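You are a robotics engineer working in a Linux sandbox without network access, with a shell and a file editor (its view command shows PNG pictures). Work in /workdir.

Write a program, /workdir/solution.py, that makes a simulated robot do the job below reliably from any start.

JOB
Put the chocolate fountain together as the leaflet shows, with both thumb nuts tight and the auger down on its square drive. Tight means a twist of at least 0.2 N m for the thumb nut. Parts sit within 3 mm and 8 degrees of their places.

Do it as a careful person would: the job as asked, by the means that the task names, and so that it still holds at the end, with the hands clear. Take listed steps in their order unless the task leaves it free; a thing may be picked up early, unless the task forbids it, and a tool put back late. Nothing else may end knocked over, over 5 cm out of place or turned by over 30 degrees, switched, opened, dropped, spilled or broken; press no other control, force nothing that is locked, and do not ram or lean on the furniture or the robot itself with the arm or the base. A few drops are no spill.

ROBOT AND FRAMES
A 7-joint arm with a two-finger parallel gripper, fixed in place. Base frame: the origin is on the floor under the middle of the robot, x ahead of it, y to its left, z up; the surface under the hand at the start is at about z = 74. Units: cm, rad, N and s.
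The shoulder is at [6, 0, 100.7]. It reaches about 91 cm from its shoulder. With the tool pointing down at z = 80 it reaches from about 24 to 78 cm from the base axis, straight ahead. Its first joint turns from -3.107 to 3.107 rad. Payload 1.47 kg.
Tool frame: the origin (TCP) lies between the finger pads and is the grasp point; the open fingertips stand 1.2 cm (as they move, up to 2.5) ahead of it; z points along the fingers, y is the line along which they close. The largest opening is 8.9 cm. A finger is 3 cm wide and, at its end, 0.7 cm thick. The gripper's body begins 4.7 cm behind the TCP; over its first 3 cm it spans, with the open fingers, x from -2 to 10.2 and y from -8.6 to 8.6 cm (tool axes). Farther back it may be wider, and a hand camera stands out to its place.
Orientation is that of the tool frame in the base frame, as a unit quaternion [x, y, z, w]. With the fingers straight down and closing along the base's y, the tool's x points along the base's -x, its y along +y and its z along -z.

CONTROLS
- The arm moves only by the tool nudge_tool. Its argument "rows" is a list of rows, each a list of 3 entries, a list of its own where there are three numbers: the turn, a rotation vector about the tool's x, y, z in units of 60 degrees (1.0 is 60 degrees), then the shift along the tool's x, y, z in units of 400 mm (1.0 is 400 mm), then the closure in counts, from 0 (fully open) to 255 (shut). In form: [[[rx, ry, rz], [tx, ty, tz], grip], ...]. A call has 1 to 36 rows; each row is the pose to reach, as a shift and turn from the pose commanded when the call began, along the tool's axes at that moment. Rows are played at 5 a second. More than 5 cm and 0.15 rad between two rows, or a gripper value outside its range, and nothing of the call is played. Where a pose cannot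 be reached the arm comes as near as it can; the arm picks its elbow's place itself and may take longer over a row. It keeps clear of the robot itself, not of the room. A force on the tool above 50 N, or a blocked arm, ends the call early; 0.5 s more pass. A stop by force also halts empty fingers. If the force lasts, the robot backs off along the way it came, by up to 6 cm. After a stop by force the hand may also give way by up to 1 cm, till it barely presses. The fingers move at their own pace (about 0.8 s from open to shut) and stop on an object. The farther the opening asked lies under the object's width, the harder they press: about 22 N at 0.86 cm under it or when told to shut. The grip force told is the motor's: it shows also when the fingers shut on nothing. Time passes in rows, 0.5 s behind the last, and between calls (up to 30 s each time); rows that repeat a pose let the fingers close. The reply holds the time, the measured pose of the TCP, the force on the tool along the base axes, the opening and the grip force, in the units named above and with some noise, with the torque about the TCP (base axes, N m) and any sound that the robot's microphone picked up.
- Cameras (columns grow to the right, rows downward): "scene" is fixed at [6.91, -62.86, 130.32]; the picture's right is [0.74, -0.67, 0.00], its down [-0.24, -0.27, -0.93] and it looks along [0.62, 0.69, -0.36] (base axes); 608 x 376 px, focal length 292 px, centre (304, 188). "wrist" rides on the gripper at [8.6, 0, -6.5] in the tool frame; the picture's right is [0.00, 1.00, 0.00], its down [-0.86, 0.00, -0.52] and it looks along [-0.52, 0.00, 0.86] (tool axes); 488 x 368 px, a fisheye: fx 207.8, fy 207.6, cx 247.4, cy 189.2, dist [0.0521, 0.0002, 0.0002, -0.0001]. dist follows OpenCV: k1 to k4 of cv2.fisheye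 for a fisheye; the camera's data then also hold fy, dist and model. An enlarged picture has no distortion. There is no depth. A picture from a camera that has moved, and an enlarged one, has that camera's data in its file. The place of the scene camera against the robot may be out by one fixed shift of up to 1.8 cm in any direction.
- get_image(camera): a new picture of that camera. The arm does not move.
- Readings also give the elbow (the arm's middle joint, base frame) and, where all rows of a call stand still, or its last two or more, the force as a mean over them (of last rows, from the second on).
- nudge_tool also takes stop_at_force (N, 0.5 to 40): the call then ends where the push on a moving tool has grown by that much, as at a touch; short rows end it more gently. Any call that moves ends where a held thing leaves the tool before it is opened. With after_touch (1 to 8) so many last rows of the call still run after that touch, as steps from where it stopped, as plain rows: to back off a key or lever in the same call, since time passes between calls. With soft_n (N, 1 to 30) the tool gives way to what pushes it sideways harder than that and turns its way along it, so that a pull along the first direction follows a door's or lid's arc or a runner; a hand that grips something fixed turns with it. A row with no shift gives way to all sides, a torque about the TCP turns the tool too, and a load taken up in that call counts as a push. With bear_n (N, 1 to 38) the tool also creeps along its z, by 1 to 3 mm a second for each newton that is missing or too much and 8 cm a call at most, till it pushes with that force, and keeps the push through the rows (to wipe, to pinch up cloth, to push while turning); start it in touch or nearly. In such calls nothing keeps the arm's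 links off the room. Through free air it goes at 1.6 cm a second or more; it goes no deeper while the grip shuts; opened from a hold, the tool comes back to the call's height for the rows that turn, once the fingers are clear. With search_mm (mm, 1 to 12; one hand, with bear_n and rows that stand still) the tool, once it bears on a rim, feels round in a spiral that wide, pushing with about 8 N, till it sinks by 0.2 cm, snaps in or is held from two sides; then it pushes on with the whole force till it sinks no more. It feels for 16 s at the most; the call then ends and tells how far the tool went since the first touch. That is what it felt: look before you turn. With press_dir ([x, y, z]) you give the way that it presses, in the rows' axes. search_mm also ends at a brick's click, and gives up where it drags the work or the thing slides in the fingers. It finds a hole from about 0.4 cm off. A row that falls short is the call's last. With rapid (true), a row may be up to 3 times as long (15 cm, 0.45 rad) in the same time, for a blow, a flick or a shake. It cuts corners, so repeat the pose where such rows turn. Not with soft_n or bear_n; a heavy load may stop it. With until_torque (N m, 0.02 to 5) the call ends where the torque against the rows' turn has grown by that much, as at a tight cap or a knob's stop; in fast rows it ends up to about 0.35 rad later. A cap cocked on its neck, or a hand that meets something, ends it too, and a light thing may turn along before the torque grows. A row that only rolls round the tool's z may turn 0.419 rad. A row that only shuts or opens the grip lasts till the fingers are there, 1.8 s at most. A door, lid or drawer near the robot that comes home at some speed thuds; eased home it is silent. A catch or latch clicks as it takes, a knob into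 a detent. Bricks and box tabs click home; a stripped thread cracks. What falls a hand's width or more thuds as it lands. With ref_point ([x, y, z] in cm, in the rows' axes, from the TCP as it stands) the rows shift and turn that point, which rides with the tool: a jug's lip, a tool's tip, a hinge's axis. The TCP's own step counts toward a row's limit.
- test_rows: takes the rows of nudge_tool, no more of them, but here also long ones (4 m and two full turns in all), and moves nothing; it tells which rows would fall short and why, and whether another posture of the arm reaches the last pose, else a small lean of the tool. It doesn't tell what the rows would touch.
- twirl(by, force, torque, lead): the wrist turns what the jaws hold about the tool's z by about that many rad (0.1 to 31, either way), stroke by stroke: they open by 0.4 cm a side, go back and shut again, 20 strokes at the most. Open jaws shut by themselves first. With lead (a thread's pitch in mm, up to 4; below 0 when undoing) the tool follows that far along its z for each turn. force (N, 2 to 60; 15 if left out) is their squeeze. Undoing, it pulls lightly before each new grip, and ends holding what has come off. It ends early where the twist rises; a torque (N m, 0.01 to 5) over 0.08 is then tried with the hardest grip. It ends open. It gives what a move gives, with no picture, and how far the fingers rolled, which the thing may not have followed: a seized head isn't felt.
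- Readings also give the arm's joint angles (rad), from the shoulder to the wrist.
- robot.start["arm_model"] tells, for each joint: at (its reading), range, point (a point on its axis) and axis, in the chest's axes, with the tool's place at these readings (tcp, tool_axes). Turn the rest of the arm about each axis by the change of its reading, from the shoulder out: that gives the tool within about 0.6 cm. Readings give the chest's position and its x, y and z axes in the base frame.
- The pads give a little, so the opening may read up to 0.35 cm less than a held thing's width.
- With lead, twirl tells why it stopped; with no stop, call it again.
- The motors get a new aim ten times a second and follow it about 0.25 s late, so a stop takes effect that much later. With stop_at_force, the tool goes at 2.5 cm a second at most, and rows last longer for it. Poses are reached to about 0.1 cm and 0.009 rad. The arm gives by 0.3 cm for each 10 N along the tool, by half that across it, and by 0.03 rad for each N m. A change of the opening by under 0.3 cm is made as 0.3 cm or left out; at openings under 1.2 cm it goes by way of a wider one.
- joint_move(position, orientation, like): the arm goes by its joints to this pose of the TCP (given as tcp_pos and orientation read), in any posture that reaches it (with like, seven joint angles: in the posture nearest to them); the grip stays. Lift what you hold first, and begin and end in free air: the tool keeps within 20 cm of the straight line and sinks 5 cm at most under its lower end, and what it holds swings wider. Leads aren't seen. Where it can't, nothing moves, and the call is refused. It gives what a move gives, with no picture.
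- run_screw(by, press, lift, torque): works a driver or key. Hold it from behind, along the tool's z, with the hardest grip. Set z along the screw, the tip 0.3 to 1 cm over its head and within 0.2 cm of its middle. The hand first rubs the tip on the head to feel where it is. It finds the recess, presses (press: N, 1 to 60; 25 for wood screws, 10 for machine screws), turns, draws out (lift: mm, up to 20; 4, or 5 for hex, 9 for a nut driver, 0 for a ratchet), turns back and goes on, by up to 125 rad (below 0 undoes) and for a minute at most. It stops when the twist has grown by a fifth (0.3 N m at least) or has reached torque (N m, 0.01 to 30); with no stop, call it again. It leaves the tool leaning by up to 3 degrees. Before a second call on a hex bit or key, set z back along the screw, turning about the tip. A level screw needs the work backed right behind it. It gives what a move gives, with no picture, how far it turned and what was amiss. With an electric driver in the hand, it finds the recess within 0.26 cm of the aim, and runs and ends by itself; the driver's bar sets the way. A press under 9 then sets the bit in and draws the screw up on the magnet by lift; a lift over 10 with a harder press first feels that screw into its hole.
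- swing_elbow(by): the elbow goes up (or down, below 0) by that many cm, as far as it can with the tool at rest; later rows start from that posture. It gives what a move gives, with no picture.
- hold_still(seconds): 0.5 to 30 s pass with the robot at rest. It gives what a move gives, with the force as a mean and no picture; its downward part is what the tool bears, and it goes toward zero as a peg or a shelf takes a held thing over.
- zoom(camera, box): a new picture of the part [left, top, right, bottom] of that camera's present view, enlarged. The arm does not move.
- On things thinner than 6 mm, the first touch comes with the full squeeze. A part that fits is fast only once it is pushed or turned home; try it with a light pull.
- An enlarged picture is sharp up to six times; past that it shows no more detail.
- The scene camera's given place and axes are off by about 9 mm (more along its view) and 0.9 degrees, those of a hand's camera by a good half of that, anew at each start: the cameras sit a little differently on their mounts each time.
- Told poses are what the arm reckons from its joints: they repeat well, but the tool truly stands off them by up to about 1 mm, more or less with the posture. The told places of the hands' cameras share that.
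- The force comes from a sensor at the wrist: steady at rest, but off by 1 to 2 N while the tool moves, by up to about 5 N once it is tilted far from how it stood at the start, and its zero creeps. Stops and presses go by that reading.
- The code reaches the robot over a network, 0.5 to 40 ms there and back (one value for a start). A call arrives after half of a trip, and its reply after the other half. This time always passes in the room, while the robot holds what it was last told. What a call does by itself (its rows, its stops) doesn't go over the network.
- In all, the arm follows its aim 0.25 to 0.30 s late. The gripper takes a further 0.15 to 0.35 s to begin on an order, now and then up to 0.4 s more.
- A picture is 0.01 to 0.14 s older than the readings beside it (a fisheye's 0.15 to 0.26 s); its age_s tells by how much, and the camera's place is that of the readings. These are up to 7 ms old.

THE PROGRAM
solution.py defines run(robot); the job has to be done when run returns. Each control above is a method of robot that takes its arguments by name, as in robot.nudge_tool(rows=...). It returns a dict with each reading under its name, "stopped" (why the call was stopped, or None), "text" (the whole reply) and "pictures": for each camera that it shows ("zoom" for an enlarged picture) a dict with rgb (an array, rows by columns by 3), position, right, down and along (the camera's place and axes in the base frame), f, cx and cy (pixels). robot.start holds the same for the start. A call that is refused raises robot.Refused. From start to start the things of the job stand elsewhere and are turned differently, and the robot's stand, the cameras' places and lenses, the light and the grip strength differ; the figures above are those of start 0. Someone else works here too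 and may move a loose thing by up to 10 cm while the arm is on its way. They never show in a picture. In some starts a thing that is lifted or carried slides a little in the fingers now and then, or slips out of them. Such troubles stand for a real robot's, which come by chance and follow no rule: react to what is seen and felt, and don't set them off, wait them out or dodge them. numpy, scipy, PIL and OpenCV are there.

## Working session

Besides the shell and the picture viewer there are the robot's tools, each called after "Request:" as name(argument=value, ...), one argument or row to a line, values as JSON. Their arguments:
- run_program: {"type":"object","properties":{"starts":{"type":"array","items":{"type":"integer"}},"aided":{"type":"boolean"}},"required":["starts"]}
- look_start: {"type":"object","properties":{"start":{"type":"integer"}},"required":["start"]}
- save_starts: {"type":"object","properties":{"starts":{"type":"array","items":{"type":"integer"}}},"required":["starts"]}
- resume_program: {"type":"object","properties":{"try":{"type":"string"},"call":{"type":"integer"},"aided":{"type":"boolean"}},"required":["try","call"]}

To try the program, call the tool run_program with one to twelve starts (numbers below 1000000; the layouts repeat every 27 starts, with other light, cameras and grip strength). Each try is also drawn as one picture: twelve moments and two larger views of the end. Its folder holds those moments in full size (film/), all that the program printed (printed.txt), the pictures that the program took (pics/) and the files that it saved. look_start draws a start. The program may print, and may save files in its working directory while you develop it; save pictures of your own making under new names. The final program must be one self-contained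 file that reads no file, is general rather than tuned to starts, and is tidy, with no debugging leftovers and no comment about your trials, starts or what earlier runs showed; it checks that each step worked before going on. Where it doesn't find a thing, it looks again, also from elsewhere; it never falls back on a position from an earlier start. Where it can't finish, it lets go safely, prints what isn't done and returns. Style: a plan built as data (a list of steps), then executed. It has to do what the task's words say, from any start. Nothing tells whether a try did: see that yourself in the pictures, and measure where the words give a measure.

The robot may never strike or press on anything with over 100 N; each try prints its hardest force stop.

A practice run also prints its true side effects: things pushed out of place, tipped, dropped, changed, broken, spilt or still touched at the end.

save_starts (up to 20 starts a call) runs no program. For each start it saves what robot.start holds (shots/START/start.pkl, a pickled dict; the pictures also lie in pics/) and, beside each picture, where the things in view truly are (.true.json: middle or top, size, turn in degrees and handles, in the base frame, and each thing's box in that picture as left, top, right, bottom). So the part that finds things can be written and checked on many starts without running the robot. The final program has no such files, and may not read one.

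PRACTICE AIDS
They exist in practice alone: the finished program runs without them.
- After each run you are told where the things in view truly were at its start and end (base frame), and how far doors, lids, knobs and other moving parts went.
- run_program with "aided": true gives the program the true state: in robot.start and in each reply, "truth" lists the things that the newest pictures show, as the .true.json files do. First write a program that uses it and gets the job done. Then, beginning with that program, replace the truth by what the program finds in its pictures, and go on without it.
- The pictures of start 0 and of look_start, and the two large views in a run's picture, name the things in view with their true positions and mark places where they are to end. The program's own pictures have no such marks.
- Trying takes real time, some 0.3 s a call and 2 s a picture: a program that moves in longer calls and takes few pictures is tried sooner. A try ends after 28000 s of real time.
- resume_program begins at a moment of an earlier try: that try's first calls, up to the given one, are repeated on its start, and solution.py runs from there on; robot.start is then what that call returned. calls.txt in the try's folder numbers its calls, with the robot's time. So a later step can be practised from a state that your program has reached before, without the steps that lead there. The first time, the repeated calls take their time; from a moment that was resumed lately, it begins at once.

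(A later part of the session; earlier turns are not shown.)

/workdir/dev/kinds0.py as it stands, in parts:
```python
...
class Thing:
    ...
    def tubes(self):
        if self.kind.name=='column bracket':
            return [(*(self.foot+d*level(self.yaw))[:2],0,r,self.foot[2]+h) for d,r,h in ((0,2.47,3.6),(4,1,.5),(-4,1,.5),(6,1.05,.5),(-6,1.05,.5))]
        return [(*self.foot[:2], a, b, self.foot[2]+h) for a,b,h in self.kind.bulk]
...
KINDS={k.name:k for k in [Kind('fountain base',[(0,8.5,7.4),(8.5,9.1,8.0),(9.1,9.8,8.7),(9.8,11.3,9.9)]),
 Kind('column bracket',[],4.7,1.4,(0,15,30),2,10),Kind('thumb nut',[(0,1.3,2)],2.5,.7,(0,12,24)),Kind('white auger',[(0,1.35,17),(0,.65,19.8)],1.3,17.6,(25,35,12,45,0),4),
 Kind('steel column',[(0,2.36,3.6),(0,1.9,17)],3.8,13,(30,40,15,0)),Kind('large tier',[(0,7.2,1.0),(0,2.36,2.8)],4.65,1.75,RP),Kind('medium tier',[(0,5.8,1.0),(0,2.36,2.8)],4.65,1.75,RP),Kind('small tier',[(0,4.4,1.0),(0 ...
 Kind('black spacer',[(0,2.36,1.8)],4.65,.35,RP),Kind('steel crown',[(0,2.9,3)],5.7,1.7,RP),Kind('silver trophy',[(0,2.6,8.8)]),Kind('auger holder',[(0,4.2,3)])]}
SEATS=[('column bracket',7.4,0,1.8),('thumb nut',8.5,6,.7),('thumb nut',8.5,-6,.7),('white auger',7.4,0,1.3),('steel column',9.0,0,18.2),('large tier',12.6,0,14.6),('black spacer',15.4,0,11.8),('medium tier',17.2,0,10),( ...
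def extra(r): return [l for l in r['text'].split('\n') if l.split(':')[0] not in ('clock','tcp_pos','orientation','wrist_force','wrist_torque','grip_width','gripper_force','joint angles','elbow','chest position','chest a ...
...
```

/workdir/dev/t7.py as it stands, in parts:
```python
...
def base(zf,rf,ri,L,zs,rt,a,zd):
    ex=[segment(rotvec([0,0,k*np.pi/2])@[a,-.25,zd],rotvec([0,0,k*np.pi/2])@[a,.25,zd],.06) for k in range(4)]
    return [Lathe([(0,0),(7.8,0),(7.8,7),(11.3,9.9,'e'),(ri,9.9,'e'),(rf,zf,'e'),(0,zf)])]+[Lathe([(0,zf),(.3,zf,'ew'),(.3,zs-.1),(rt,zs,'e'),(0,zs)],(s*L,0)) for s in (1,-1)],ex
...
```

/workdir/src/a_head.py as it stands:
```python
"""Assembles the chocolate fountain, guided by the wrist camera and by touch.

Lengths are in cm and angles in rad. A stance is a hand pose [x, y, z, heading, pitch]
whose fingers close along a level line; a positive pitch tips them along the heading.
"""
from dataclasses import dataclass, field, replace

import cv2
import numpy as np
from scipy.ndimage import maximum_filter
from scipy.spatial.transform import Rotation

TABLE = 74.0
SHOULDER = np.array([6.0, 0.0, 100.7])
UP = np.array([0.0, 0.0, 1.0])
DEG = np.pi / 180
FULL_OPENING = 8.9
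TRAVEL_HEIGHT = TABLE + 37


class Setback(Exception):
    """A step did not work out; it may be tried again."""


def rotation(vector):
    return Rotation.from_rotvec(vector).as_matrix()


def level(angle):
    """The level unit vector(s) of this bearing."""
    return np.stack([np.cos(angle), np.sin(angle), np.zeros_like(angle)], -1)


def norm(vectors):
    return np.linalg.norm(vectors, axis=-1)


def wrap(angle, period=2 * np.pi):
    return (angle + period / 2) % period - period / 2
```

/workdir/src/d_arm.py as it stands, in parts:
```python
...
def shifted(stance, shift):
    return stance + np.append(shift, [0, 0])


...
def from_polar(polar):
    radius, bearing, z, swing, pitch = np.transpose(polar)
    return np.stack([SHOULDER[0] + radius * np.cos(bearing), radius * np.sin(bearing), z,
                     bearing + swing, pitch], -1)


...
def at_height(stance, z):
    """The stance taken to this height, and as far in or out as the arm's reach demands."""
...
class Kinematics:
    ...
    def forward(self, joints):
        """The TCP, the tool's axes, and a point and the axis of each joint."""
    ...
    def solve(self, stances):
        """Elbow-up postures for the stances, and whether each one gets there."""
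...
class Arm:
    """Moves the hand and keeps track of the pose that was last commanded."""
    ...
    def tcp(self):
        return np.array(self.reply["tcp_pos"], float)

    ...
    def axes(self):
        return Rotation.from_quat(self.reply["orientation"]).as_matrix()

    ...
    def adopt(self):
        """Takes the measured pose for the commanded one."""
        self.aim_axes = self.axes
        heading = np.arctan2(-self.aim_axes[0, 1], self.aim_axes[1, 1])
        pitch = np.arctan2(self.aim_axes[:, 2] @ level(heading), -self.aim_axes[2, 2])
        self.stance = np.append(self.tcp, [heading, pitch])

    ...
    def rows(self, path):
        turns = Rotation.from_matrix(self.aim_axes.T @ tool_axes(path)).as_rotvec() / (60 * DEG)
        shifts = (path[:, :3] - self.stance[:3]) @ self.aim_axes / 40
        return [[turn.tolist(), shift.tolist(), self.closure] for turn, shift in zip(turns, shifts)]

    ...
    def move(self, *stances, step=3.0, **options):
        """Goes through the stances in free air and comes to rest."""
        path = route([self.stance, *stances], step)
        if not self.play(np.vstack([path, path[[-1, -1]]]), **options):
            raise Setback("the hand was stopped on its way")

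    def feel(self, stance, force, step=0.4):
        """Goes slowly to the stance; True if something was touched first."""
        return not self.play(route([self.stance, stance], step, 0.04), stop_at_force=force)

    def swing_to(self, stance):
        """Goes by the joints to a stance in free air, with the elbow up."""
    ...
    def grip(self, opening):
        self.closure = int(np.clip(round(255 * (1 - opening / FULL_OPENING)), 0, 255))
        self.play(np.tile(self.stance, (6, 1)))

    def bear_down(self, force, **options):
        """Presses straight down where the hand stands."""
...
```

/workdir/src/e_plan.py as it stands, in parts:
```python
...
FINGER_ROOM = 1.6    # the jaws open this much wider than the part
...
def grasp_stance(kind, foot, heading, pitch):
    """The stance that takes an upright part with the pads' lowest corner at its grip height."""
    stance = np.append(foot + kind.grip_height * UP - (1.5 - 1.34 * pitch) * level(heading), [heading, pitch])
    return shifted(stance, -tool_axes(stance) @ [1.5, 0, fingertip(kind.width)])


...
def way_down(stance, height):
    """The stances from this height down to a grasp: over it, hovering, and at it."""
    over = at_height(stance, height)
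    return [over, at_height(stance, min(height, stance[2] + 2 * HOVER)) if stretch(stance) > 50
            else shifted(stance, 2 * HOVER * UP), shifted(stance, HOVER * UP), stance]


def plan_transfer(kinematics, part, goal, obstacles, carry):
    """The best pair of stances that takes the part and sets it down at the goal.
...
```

```bash
cd /workdir; cat > dev/aided.py <<'EOF'
import pickle, traceback
SURVEY=[(42,-35,60,15),(60,-30,150,-20),(63,-2,180,-25),(63,22,180,-25),(58,45,220,-15),(40,48,280,-10),(40,12,315,20),(32,-10,315,-15)]
def proj(c,X):
    r=np.hypot(X[0],X[1])+1e-9; th=np.arctan2(r,X[2]); k=th*(1+c['dist'][0]*th*th)/r
    return np.array([c['cx']+c['f']*k*X[0],c['cy']+c['f']*k*X[1]])
class Job:
    def __init__(s,robot):
        s.r=robot; s.A=A=Arm(robot); s.log=[]; s.things=[]; c=s.cam=robot.start['pictures']['wrist']
        s.mR=A.axes.T@np.stack([c['right'],c['down'],c['along']],1); s.mp=(np.array(c['position'])-A.tcp)@A.axes
    def rec(s,tag,r,key):
        pic=dict(r['pictures'][key]); pic['png']=cv2.imencode('.png',pic.pop('rgb'))[1]
        s.log.append(dict(tag=tag,pic=pic,tcp=r.get('tcp_pos',s.A.reply['tcp_pos']),quat=r.get('orientation',s.A.reply['orientation']),w=s.A.opening,truth=r.get('truth'))); return r.get('truth')
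    def look(s,tag): return s.rec(tag,s.r.get_image(camera='wrist'),'wrist')
    def zoom(s,tag,P,rad):
        X=((P-s.A.tcp)@s.A.axes-s.mp)@s.mR; c=proj(s.cam,X); h=max(40,s.cam['f']*np.arctan(rad/norm(X)))
        try: return s.rec(tag,s.r.zoom(camera='wrist',box=[int(max(0,c[0]-h)),int(max(0,c[1]-h)),int(min(488,c[0]+h)),int(min(368,c[1]+h))]),'zoom')
        except s.r.Refused as e: print('zoom refused',e)
    def update(s,truth,add=False):
        for t in truth or []:
            if t['name'] not in KINDS: continue
            k=KINDS[t['name']]; f=np.array(t['centre'][:2]+[t['foot_top_z'][0]])
            c=sorted([x for x in s.things if x.kind is k],key=lambda x:norm(x.foot-f))
            if add:
                if not c or norm(c[0].foot-f)>1: s.things.append(Thing(k,f,t['yaw']*DEG))
            else:
                x=c[0]
                if norm(x.foot-f)>0.35: print('   MOVED',k.name,x.foot,'->',f,'tilt',t['tilt'],'t',s.A.reply['clock'])
                x.foot,x.yaw,x.tilt=f,t['yaw']*DEG,t['tilt']
    def survey(s):
        A=s.A
        A.move(at_height(A.stance,max(TRAVEL_HEIGHT,A.stance[2])))
        for i,(r,az,sw,p) in enumerate(SURVEY):
            st=from_polar([r,az*DEG,TRAVEL_HEIGHT-2,sw*DEG,p*DEG])
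            if i==0: A.swing_to(st)
            A.move(st); s.update(s.look('survey'),True)
            b=[t for t in s.things if t.kind.name=='fountain base']
            if b: s.zoom('survey base',b[0].foot+8*UP,8)
        s.base=b[0]; print(len(s.things),'things')
        x=max(t.foot[0]+max(u[3] for u in t.tubes()) for t in s.things)+2
        s.wall=[(x+3+h*.3,y,0,3,TABLE+h+7) for y in s.base.foot[1]+np.arange(-24,30,4) for h in (0,7,14,20)]
    def inhand(s,tag,p,truth):
        A=s.A; p.foot=A.tcp+A.axes@s.rel; s.update(truth); new=(p.foot-A.tcp)@A.axes
        if norm(new-s.rel)>.15 or p.tilt>1: print('   inhand',tag,new-s.rel,'tilt',p.tilt,'w',A.opening)
        s.rel=new
    def step(s,name,z,off,depth):
        A=s.A; p=[t for t in s.things if t.kind.name==name and not t.fitted][0]; k=p.kind
        if getattr(p,'tilt',0)>10: raise RuntimeError('tipped')
        gap={'thumb nut':2,'column bracket':2,'white auger':3,'steel column':3}.get(name,7)
        goal=lambda:Thing(k,s.base.foot+z*UP+off*level(s.base.yaw),s.base.yaw)
        for i in range(3):
            ob=np.array([u for t in s.things if t is not p for u in t.tubes()]); carry=max(ob[:,4].max()+3,TABLE+z+depth+gap)
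            pick,place=plan_transfer(A.kinematics,p,goal(),np.vstack([ob,s.wall]),carry)
            way=way_down(pick,TRAVEL_HEIGHT); was=p.foot.copy()
            A.move(at_height(A.stance,max(A.stance[2],TRAVEL_HEIGHT))); A.swing_to(way[0]); A.closure=int(255*(1-(k.width+FINGER_ROOM)/8.9))
            if name=='column bracket': print(s.r.test_rows(rows=A.rows(np.array(way+[shifted(pick,[60,0,0])]))))
            A.move(*way[1:3],stop_at_force=10)
            s.update(s.look('hover '+name)); top=max(u[4] for u in p.tubes())-p.foot[2]; rad=7 if 'brack' in name else max(u[3] for u in p.tubes())
            s.zoom('hover '+name,was+UP*max(top/2,top-2),rad+1.5)
            if top>10: s.zoom('hoverfoot '+name,was+UP*2.5,5)
            if norm(p.foot-was)<.3: break
        pick=shifted(pick,p.foot-was)
        if A.feel(pick,4): print('   touched on the way down',A.tcp-pick[:3])
        q=A.kinematics.solve(pick[None])[0]; d=A.kinematics.forward(np.array([A.reply['joint angles']]))[2][0]-A.kinematics.forward(q)[2][0]
        if norm(d[3])>3: print('   elbow off',d[3],d[5])
        s.update(s.zoom('open '+name,p.foot+UP*max(top/2,top-2),min(rad,3)+1.5))
        A.grip(0); s.rel=(p.foot-A.tcp)@A.axes; w=A.opening
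        height=carry+pick[2]-p.foot[2]; way=way_down(pick,height)
        A.move(shifted(pick,3*UP),step=.75); A.move(way[2]); s.inhand('lift',p,s.look('lift '+name)); A.move(way[1],way[0])
        look=shifted(place,(depth+gap)*UP)
        A.move(at_height(place,height),look,step=2.5)
        s.inhand('carried',p,s.look('over '+name))
        if A.opening<k.width-.8: s.update(s.r.get_image(camera='scene')['truth']); A.grip(6); raise Setback('lost')
        g=goal(); 
        if 'tier' in name or 'spacer' in name or 'crown' in name:
            col=[t for t in s.things if t.kind.name=='steel column'][0]; g.foot[:2]=col.foot[:2]
        s.zoom('held '+name,p.foot+UP*1.2,(7 if 'brack' in name else min(rad,3))+1.5); s.zoom('target '+name,g.foot+UP*(depth-.7),7.5 if 'brack' in name else 3)
        if top>10: s.zoom('heldall '+name,p.foot+UP*top*.62,10)
        if k.keys:
            A.move(A.stance+[0,0,0,wrap(g.yaw-p.yaw,2*np.pi/k.keys),0]); p.foot=A.tcp+A.axes@s.rel
        seat=shifted(A.stance,g.foot-p.foot)
        A.feel(shifted(seat,(depth+.7)*UP),4); A.feel(shifted(seat,(depth-1)*UP),3,.2) or A.feel(shifted(seat,-.4*UP),4,.4 if depth>3 else .2)
        left=A.tcp[2]-seat[2]
        if left>.35:
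            print('   blocked',left); A.bear_down(5,search_mm=4); A.feel(shifted(A.stance,(seat[2]-.4-A.stance[2])*UP),4); left=A.tcp[2]-seat[2]
        print('  ',name,'w',w,'left',round(left,2),'F',A.reply['wrist_force'],'t',A.reply['clock'])
        if left>.35: s.look('stuck'); s.zoom('stuck',g.foot+UP*(left+1),5); raise RuntimeError('stuck')
        p.foot=g.foot; p.fitted=True
        if name=='thumb nut':
            if A.stance[4]>.05:
                A.grip(3.8); A.move(shifted(A.stance,4*UP)); v=grasp_stance(k,g.foot,A.stance[3],0); A.move(shifted(v,4*UP)); s.update(s.zoom('loose nut',g.foot+UP,3)); A.feel(v,4)
            for i in range(5):
                A.reply=s.r.twirl(by=31,force=15,torque=0.3,lead=1.0); A.adopt()
                if A.reply['stopped']: break
            print('   twirl',i,A.reply['stopped'],extra(A.reply),A.tcp-seat[:3],(A.stance[3]-seat[3])); p.foot=g.foot-.6*UP
        A.grip(k.width+1.3); back=-level(A.stance[3])*np.sin(A.stance[4])*3
        A.move(shifted(A.stance,back+7*UP),step=1.5)
        s.update(s.look('done '+name)); s.zoom('done '+name,p.foot+UP*max(top/2,top-2),rad+1.5)
def run(robot):
    j=Job(robot)
    try:
        j.survey()
        for st in SEATS:
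            for i in range(3):
                try: j.step(*st); break
                except Setback as e: print('SETBACK',st[0],e)
            else: break
        else: print('ALL DONE')
    except Exception: print(traceback.format_exc()[-400:])
    for i in range(0,len(j.log),50): pickle.dump(j.log[i:i+50],open(f'log{i//50}.pkl','wb'))
EOF
sed -i 's/^                print("   STOP".*$/                if "stop_at_force" not in options or options["stop_at_force"] > 5 or not self.reply["stopped"]: print("   STOP", self.reply["stopped"], (self.tcp - part[-1, :3]).round(2), self.reply["wrist_force"])  #D/' src/d_arm.py
cat src/a_head.py dev/kinds0.py src/d_arm.py src/e_plan.py dev/aided.py > solution.py; python3 -c "import solution"
```

```text
(no output)
```

Request:
run_program(
  starts=[1,2],
  aided=true,
)

```text
start 1: the program ran to its end; ended at 861 s after 294 calls; force stops 0; side effects: none; picture: runs/010_start1/film.png
truly, at the start (base frame, cm): fountain base middle [63.4, 13.1, 78.9], turned 96.0 degrees; column bracket middle [59.7, -7.9, 75.8], turned -82.0 degrees; white auger middle [67.8, -9.3, 84.5], turned -85.0 degrees; steel column middle [71.4, -24.7, 82.5], turned -152.0 degrees; large tier middle [63.7, 39.1, 75.4], turned -88.0 degrees; black spacer middle [50.0, -5.7, 74.9], turned -132.0 degrees; medium tier middle [42.3, 12.5, 75.4], turned 59.0 degrees; black spacer middle [42.6, -3.1, 74.9], turned 94.0 degrees; small tier middle [43.2, -22.1, 75.4], turned -40.0 degrees; steel crown middle [51.1, 42.7, 75.5], turned -96.0 degrees; thumb nut middle [44.6, 38.0, 75.0], turned -98.0 degrees; thumb nut middle [50.2, 27.6, 75.0], turned 10.0 degrees
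truly, at the end (base frame, cm): fountain base middle [63.4, 13.1, 78.9], turned 96.0 degrees; column bracket middle [63.4, 13.1, 83.2], turned -84.0 degrees; white auger middle [63.4, 13.1, 91.3], turned -84.0 degrees; steel column middle [63.4, 13.1, 91.5], turned -118.0 degrees; large tier middle [63.3, 13.1, 88.0], turned -100.0 degrees; medium tier middle [63.4, 13.1, 92.6], turned 62.0 degrees; small tier middle [63.4, 13.1, 97.2], turned -5.0 degrees; steel crown middle [63.4, 13.1, 100.3], turned -125.0 degrees; thumb nut middle [62.8, 19.0, 82.9], turned -141.0 degrees; thumb nut middle [64.0, 7.1, 82.9], turned -32.0 degrees; fountain leaflet middle [92.5, 16.3, 87.3], turned -84.0 degrees; auger holder middle [67.8, -9.3, 75.5], turned -85.0 degrees
7.8, -9.3, 75.5], 'size': [6.0, 6.0, 3.0], 'yaw': -85.0, 'tilt': 0, 'foot_top_z': [74.0, 77.0]}, {'name': 'silver trophy', 'centre': [56.0, -26.8, 78.4], 'size': [5.0, 4.8, 8.8], 'yaw': -85.0, 'tilt': 0, 'foot_top_z': [74.0, 82.8]}], 'pictures': {}}
   column bracket w 4.64 left -0.04 F [-0.1, -0.1, -0.3] t 71.5
   PLAN thumb nut 8.4 [ 54.  45.  77. 257.   0.] [ 60.  19.  86. 257.   0.]
   thumb nut w 2.56 left 0.02 F [0.1, 0.2, 0.3] t 114.5
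   twirl 2 the twist at the wrist rose to the torque asked for ['fingers rolled: 2.094', 'strokes: 3', 'stopped: the twist at the wrist rose to the torque asked for'] [-0.04 -0.11 -0.45] -2.9581105764782754
   PLAN thumb nut 8.8 [ 52.  32.  77. 268.   0.] [ 58.   7.  86. 269.   0.]
   thumb nut w 2.37 left 0.06 F [-0.2, -0.6, 0.2] t 309.0
   twirl 2 the twist at the wrist rose to the torque asked for ['fingers rolled: 1.449', 'strokes: 3', 'stopped: the twist at the wrist rose to the torque asked for'] [-0.    0.08 -0.41] -3.412032171192827
   PLAN white auger 2.0 [62. -9. 95. 64. 25.] [ 58.  12. 102.  44.  25.]
   white auger w 1.28 left -0.0 F [-0.3, 0.0, 0.7] t 499.2
   PLAN steel column 3.7 [ 70. -21.  90.  69.  30.] [59. 12. 99. 64. 30.]
   steel column w 3.71 left -0.05 F [-0.3, -0.6, 0.5] t 546.0
   PLAN large tier 7.1 [ 70.  35.  78. 277.  45.] [ 59.  14.  91. 282.  45.]
   large tier w 4.51 left -0.12 F [-0.1, -0.2, 0.3] t 600.4
   PLAN black spacer 9.0 [ 45.  -8.  77. 126.  45.] [58. 12. 92. 54. 45.]
   inhand carried [ 0.24  0.04 -0.01] tilt 3 w 4.48
   blocked 8.926277732549622
   BEAR stopped in row 4: it sank and bears again, or is held from two sides; the commanded pose is now the measured one [-0.2   0.05 -0.65] [0.1, -0.2, 0.6] ['the tool went since the first touch: [-0.22, 0.12, -0.66]', 'stopped in row 4: it sank and bears again, or is held from two sides; the commanded pose is now the measured one']
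   black spacer w 4.51 left 0.25 F [0.0, -1.1, 1.8] t 659.8
   PLAN medium tier 5.8 [ 38.  20.  78. 299.  45.] [ 58.  14.  96. 302.  45.]
   medium tier w 4.61 left -0.03 F [-0.1, -0.1, 1.1] t 710.0
   PLAN black spacer 7.3 [36. -6. 77. 60. 45.] [58. 12. 97. 54. 45.]
   black spacer w 4.56 left 0.06 F [-0.6, -0.2, 1.7] t 759.7
   PLAN small tier 5.1 [ 43. -32.  78.  62.  45.] [ 58.  12. 100.  54.  45.]
   small tier w 4.48 left -0.06 F [0.1, -0.3, 1.4] t 808.8
   PLAN steel crown 3.6 [ 62.  44.  78. 280.  45.] [ 59.  14. 103. 282.  45.]
   steel crown w 5.76 left 0.12 F [0.6, -0.2, 1.4] t 856.6
ALL DONE

start 2: the program ran to its end; ended at 891 s after 317 calls; force stops 0; side effects: none; picture: runs/010_start2/film.png
truly, at the start (base frame, cm): fountain base middle [67.1, 1.7, 78.9], turned 88.0 degrees; column bracket middle [70.2, -23.8, 75.8], turned -85.0 degrees; white auger middle [79.3, -17.8, 84.5], turned -100.0 degrees; steel column middle [85.2, -8.3, 82.5], turned -46.0 degrees; large tier middle [71.2, 24.0, 75.4], turned -87.0 degrees; black spacer middle [59.4, -16.1, 74.9], turned -110.0 degrees; medium tier middle [55.1, 23.0, 75.4], turned -91.0 degrees; black spacer middle [50.5, -6.4, 74.9], turned -12.0 degrees; small tier middle [56.1, -26.4, 75.4], turned -77.0 degrees; steel crown middle [65.2, 35.7, 75.5], turned -86.0 degrees; thumb nut middle [46.7, 36.2, 75.0], turned -110.0 degrees; thumb nut middle [51.4, 1.7, 75.0], turned 67.0 degrees; silver trophy middle [59.6, -37.4, 78.4], turned -89.0 degrees
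truly, at the end (base frame, cm): fountain base middle [67.1, 1.7, 78.9], turned 88.0 degrees; column bracket middle [67.1, 1.7, 83.2], turned -93.0 degrees; white auger middle [67.1, 1.7, 91.3], turned -92.0 degrees; steel column middle [67.1, 1.6, 91.5], turned -29.0 degrees; large tier middle [67.1, 1.6, 88.0], turned -113.0 degrees; medium tier middle [67.0, 1.6, 92.6], turned -111.0 degrees; small tier middle [67.2, 1.6, 97.2], turned -42.0 degrees; steel crown middle [67.1, 1.6, 100.3], turned -111.0 degrees; thumb nut middle [67.3, 7.7, 82.9], turned 136.0 degrees; fountain leaflet middle [92.7, 18.5, 87.3], turned -87.0 degrees

SETBACK thumb nut the hand was stopped on its way
   PLAN thumb nut 6.9 [54. 42. 84. 78.  0.] [62.  7. 86. 81.  0.]
   MOVED thumb nut [46.7 36.2 81. ] -> [46.7 36.4 74. ] tilt 0 t 113.5
   PLAN thumb nut 7.0 [ 55.  42.  77. 257.   0.] [ 62.   7.  86. 261.   0.]
   blocked 0.49179446449022635
   BEAR stopped in row 4: it sank and bears again, or is held from two sides; the commanded pose is now the measured one [-0.12  0.01 -0.54] [0.0, 0.1, -0.1] ['the tool went since the first touch: [-0.13, 0.02, -0.57]', 'stopped in row 4: it sank and bears again, or is held from two sides; the commanded pose is now the measured one']
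   thumb nut w 2.41 left -0.05 F [-0.3, 0.1, 0.4] t 157.2
   twirl 2 the twist at the wrist rose to the torque asked for ['fingers rolled: 2.112', 'strokes: 3', 'stopped: the twist at the wrist rose to the torque asked for'] [-0.18 -0.01 -0.34] -2.6719538607288973
   PLAN thumb nut 10.7 [ 45.   2.  77. 325.  12.] [ 61.  -4.  86. 272.  12.]
   thumb nut w 2.52 left -0.01 F [-0.2, -0.3, 0.5] t 352.1
   twirl 2 the twist at the wrist rose to the torque asked for ['fingers rolled: 2.129', 'strokes: 3', 'stopped: the twist at the wrist rose to the torque asked for'] [-0.06 -0.24 -0.54] -2.9196735761852226
   PLAN white auger 3.6 [ 75. -14.  95.  44.  35.] [ 60.   1. 102.  37.  35.]
   white auger w 1.28 left 0.02 F [0.9, -0.9, 0.8] t 548.4
   PLAN steel column 7.4 [79. -6. 90. 40. 40.] [60.  1. 99. 47. 40.]
   MOVED steel column [85.14 -8.33 80.93] -> [85.2 -8.3 79. ] tilt 0 t 573.5
   inhand lift [ 1.19 -0.02  1.52] tilt 0 w 3.68
   steel column w 3.71 left -0.09 F [0.3, -1.9, 0.5] t 592.1
   PLAN large tier 8.0 [ 69.  21.  78. 312.  45.] [ 61.   2.  91. 306.  45.]
   large tier w 4.67 left -0.01 F [0.8, -0.9, 0.2] t 645.2
   PLAN black spacer 8.4 [ 55. -18.  77.  48.  45.] [60.  1. 92. 47. 45.]
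   black spacer w 4.55 left 0.02 F [0.9, -2.1, 1.0] t 697.4
   PLAN medium tier 5.3 [ 54.  26.  78. 283.  45.] [ 61.   3.  96. 285.  45.]
   inhand carried [0.2  0.03 0.12] tilt 1 w 4.47
   medium tier w 4.47 left -0.18 F [1.1, -0.4, 0.2] t 747.0
   PLAN black spacer 7.1 [44. -9. 77. 47. 45.] [60.  1. 97. 47. 45.]
   black spacer w 4.67 left -0.02 F [1.4, -2.2, 0.8] t 795.0
   PLAN small tier 5.3 [ 56. -28.  78.  41.  45.] [ 60.   1. 100.  47.  45.]
   small tier w 4.67 left -0.01 F [0.9, -1.8, 0.4] t 839.8
   PLAN steel crown 3.4 [ 69.  32.  78. 282.  45.] [ 61.   2. 103. 286.  45.]
   steel crown w 5.6 left 0.11 F [0.9, -0.1, 0.1] t 887.2
ALL DONE
```

```bash
cd /workdir; cut -c1-420 runs/010_start1/printed.txt | head -5;  cut -c1-420 runs/010_start2/printed.txt | head -14; ls -la runs/010_start2 | head -20; df -h /workdir | tail -1; sed -n 40,75p runs/010_start2/calls.txt | cut -c1-200
```

```text
14 things
   PLAN column bracket 8.4 [ 54.  -8.  78. 142.   0.] [ 59.  13.  85. 119.   0.]
{'stopped': None, 'text': 'would fall short: row 5 (row 5: the arm is stretched; short by 41.7 cm and 0.0 rad; no clear posture reaches the last pose from here)', 'would fall short': 'row 5 (row 5: the arm is stretched; short by 41.7 cm and 0.0 rad; no clear posture reaches the last pose from here)', 'truth': [{'name': 'fountain base', 'centre': [63.4, 13.1, 78.9], 'size': [22.6, 22.6, 9.9], 'yaw': 96.0, 'tilt': 0, '
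   column bracket w 4.64 left -0.04 F [-0.1, -0.1, -0.3] t 71.5
   PLAN thumb nut 8.4 [ 54.  45.  77. 257.   0.] [ 60.  19.  86. 257.   0.]
14 things
   PLAN column bracket 4.6 [ 68. -20.  78. 187.   0.] [ 61.   2.  85. 158.   0.]
{'stopped': None, 'text': 'would fall short: row 5 (row 5: the arm is stretched; short by 55.7 cm and 0.0 rad; no clear posture reaches the last pose from here)', 'would fall short': 'row 5 (row 5: the arm is stretched; short by 55.7 cm and 0.0 rad; no clear posture reaches the last pose from here)', 'truth': [{'name': 'fountain base', 'centre': [67.1, 1.7, 78.9], 'size': [22.6, 22.6, 9.9], 'yaw': 88.0, 'tilt': 0, 'f
   column bracket w 4.67 left -0.06 F [-0.2, -0.3, -0.1] t 65.2
   PLAN thumb nut 7.0 [ 54.  42.  77. 258.   0.] [ 62.   7.  86. 261.   0.]
   STOP stopped in row 9: the held thing left the tool; the commanded pose is now the measured one [0.   0.01 0.07] [-0.1, -0.2, -0.3]
SETBACK thumb nut the hand was stopped on its way
   PLAN thumb nut 6.9 [54. 42. 84. 78.  0.] [62.  7. 86. 81.  0.]
   MOVED thumb nut [46.7 36.2 81. ] -> [46.7 36.4 74. ] tilt 0 t 113.5
   PLAN thumb nut 7.0 [ 55.  42.  77. 257.   0.] [ 62.   7.  86. 261.   0.]
   blocked 0.49179446449022635
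   BEAR stopped in row 4: it sank and bears again, or is held from two sides; the commanded pose is now the measured one [-0.12  0.01 -0.54] [0.0, 0.1, -0.1] ['the tool went since the first touch: [-0.13, 0.02, -0.57]', 'stopped in row 4: it sank and bears again, or is held from two sides; the commanded pose is now the measured one']
   thumb nut w 2.41 left -0.05 F [-0.3, 0.1, 0.4] t 157.2
   twirl 2 the twist at the wrist rose to the torque asked for ['fingers rolled: 2.112', 'strokes: 3', 'stopped: the twist at the wrist rose to the torque asked for'] [-0.18 -0.01 -0.34] -2.6719538607288973
total 39872
drwxr-xr-x  4 agent agent     4096 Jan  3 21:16 .
drwxr-xr-x 12 agent agent     4096 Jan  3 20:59 ..
-rw-r--r--  1 agent agent     6600 Jan  1  1970 calls.txt
drwxr-xr-x  2 agent agent     4096 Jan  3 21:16 film
-rw-r--r--  1 agent agent  1620473 Jan  1  1970 film.png
-rw-r--r--  1 agent agent 15442684 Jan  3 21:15 log0.pkl
-rw-r--r--  1 agent agent 15652333 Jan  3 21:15 log1.pkl
-rw-r--r--  1 agent agent  8038979 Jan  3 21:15 log2.pkl
drwxr-xr-x  2 agent agent    12288 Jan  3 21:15 pics
-rw-r--r--  1 agent agent     5076 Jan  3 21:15 printed.txt
-rw-r--r--  1 agent agent    23804 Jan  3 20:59 solution.py
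/dev/vda        252G  1.6G   80G   2% /
40 58.1 s nudge_tool
41 58.1 s get_image
42 58.2 s zoom
43 58.2 s zoom
44 59.4 s nudge_tool
45 60.7 s nudge_tool
46 63.1 s nudge_tool
47 65.2 s nudge_tool
48 66.9 s nudge_tool
49 68.9 s nudge_tool
50 68.9 s get_image
51 68.9 s zoom
52 71.8 s nudge_tool
53 74.5 s joint_move
54 86.2 s nudge_tool
55 86.2 s get_image
56 86.2 s zoom
57 90.4 s nudge_tool
58 90.4 s zoom
59 92.6 s nudge_tool
60 94.5 s nudge_tool
61 95.9 s nudge_tool
62 95.9 s get_image
63 98.1 s nudge_tool
64 100.4 s nudge_tool
65 104.6 s joint_move
66 113.5 s nudge_tool
67 113.5 s get_image
68 113.5 s zoom
69 116.4 s nudge_tool
70 120.7 s joint_move
71 132.3 s nudge_tool
72 132.3 s get_image
73 132.4 s zoom
74 136.6 s nudge_tool
75 136.6 s zoom
```

View /workdir/runs/010_start2/film.png

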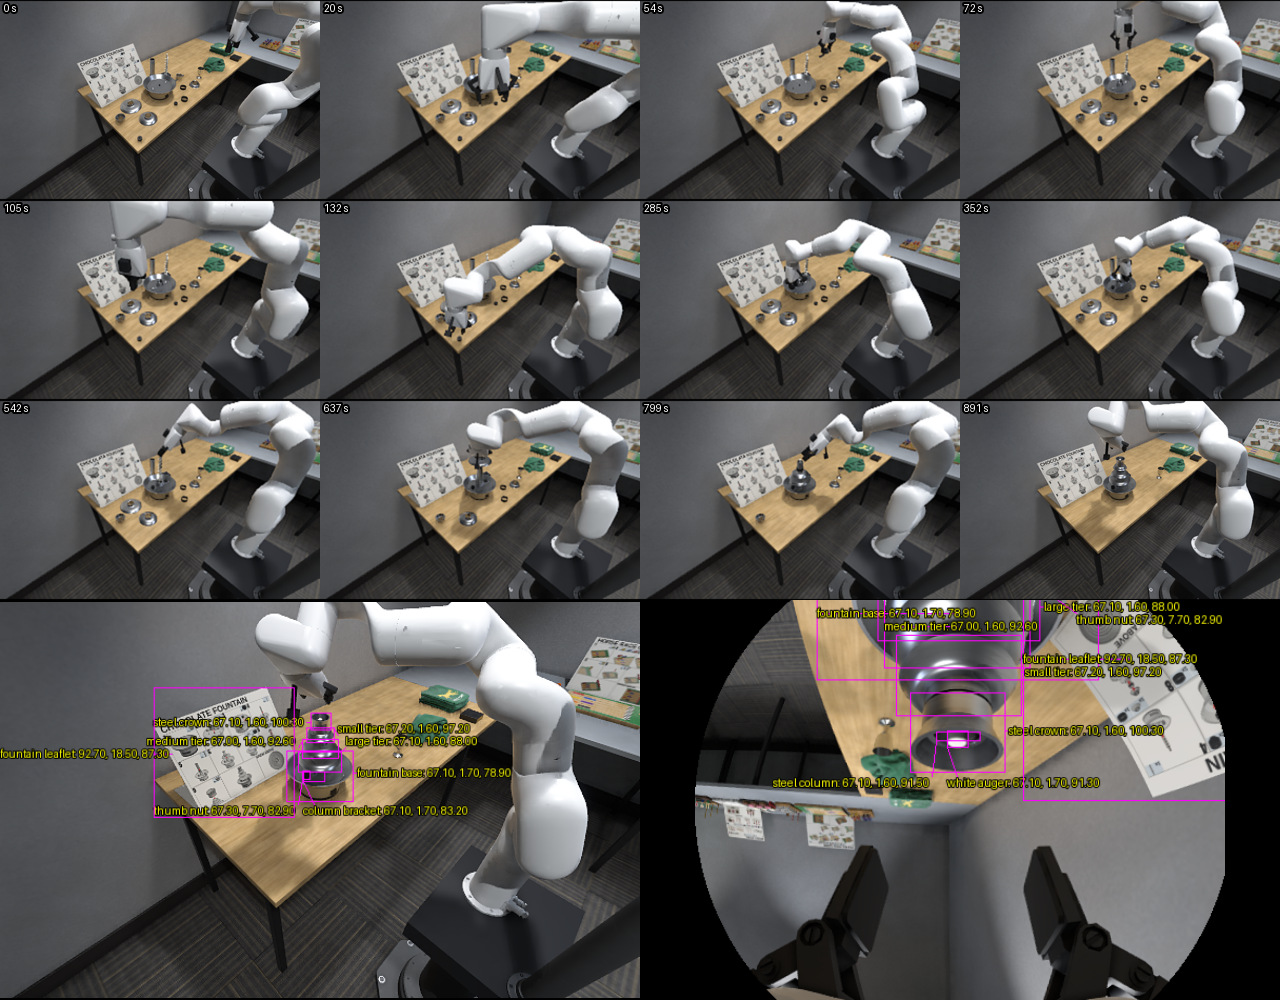

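```bash
cd /workdir; python3 - <<'EOF'
s=open('dev/aided.py').read()
s=s.replace("            if name=='column bracket': print(s.r.test_rows(rows=A.rows(np.array(way+[shifted(pick,[60,0,0])]))))\n","")
s=s.replace("except Setback as e: print('SETBACK',st[0],e)","except Setback as e: print('SETBACK',st[0],e,j.A.tcp); j.A.grip(7); j.A.move(at_height(j.A.stance,105)); j.update(j.look('lost '+st[0]))")
s=s.replace("print('   twirl',i,A.reply['stopped'],extra(A.reply),A.tcp-seat[:3],(A.stance[3]-seat[3]))","print('   twirl',i,A.reply['stopped'][:30],A.tcp-seat[:3])").replace(",'F',A.reply['wrist_force'],'t',A.reply['clock'])",")")
open('dev/aided.py','w').write(s)
EOF
cat src/a_head.py dev/kinds0.py src/d_arm.py src/e_plan.py dev/aided.py | grep -v '"   PLAN' > solution.py; python3 -c "import solution"
```

```text
(no output)
```

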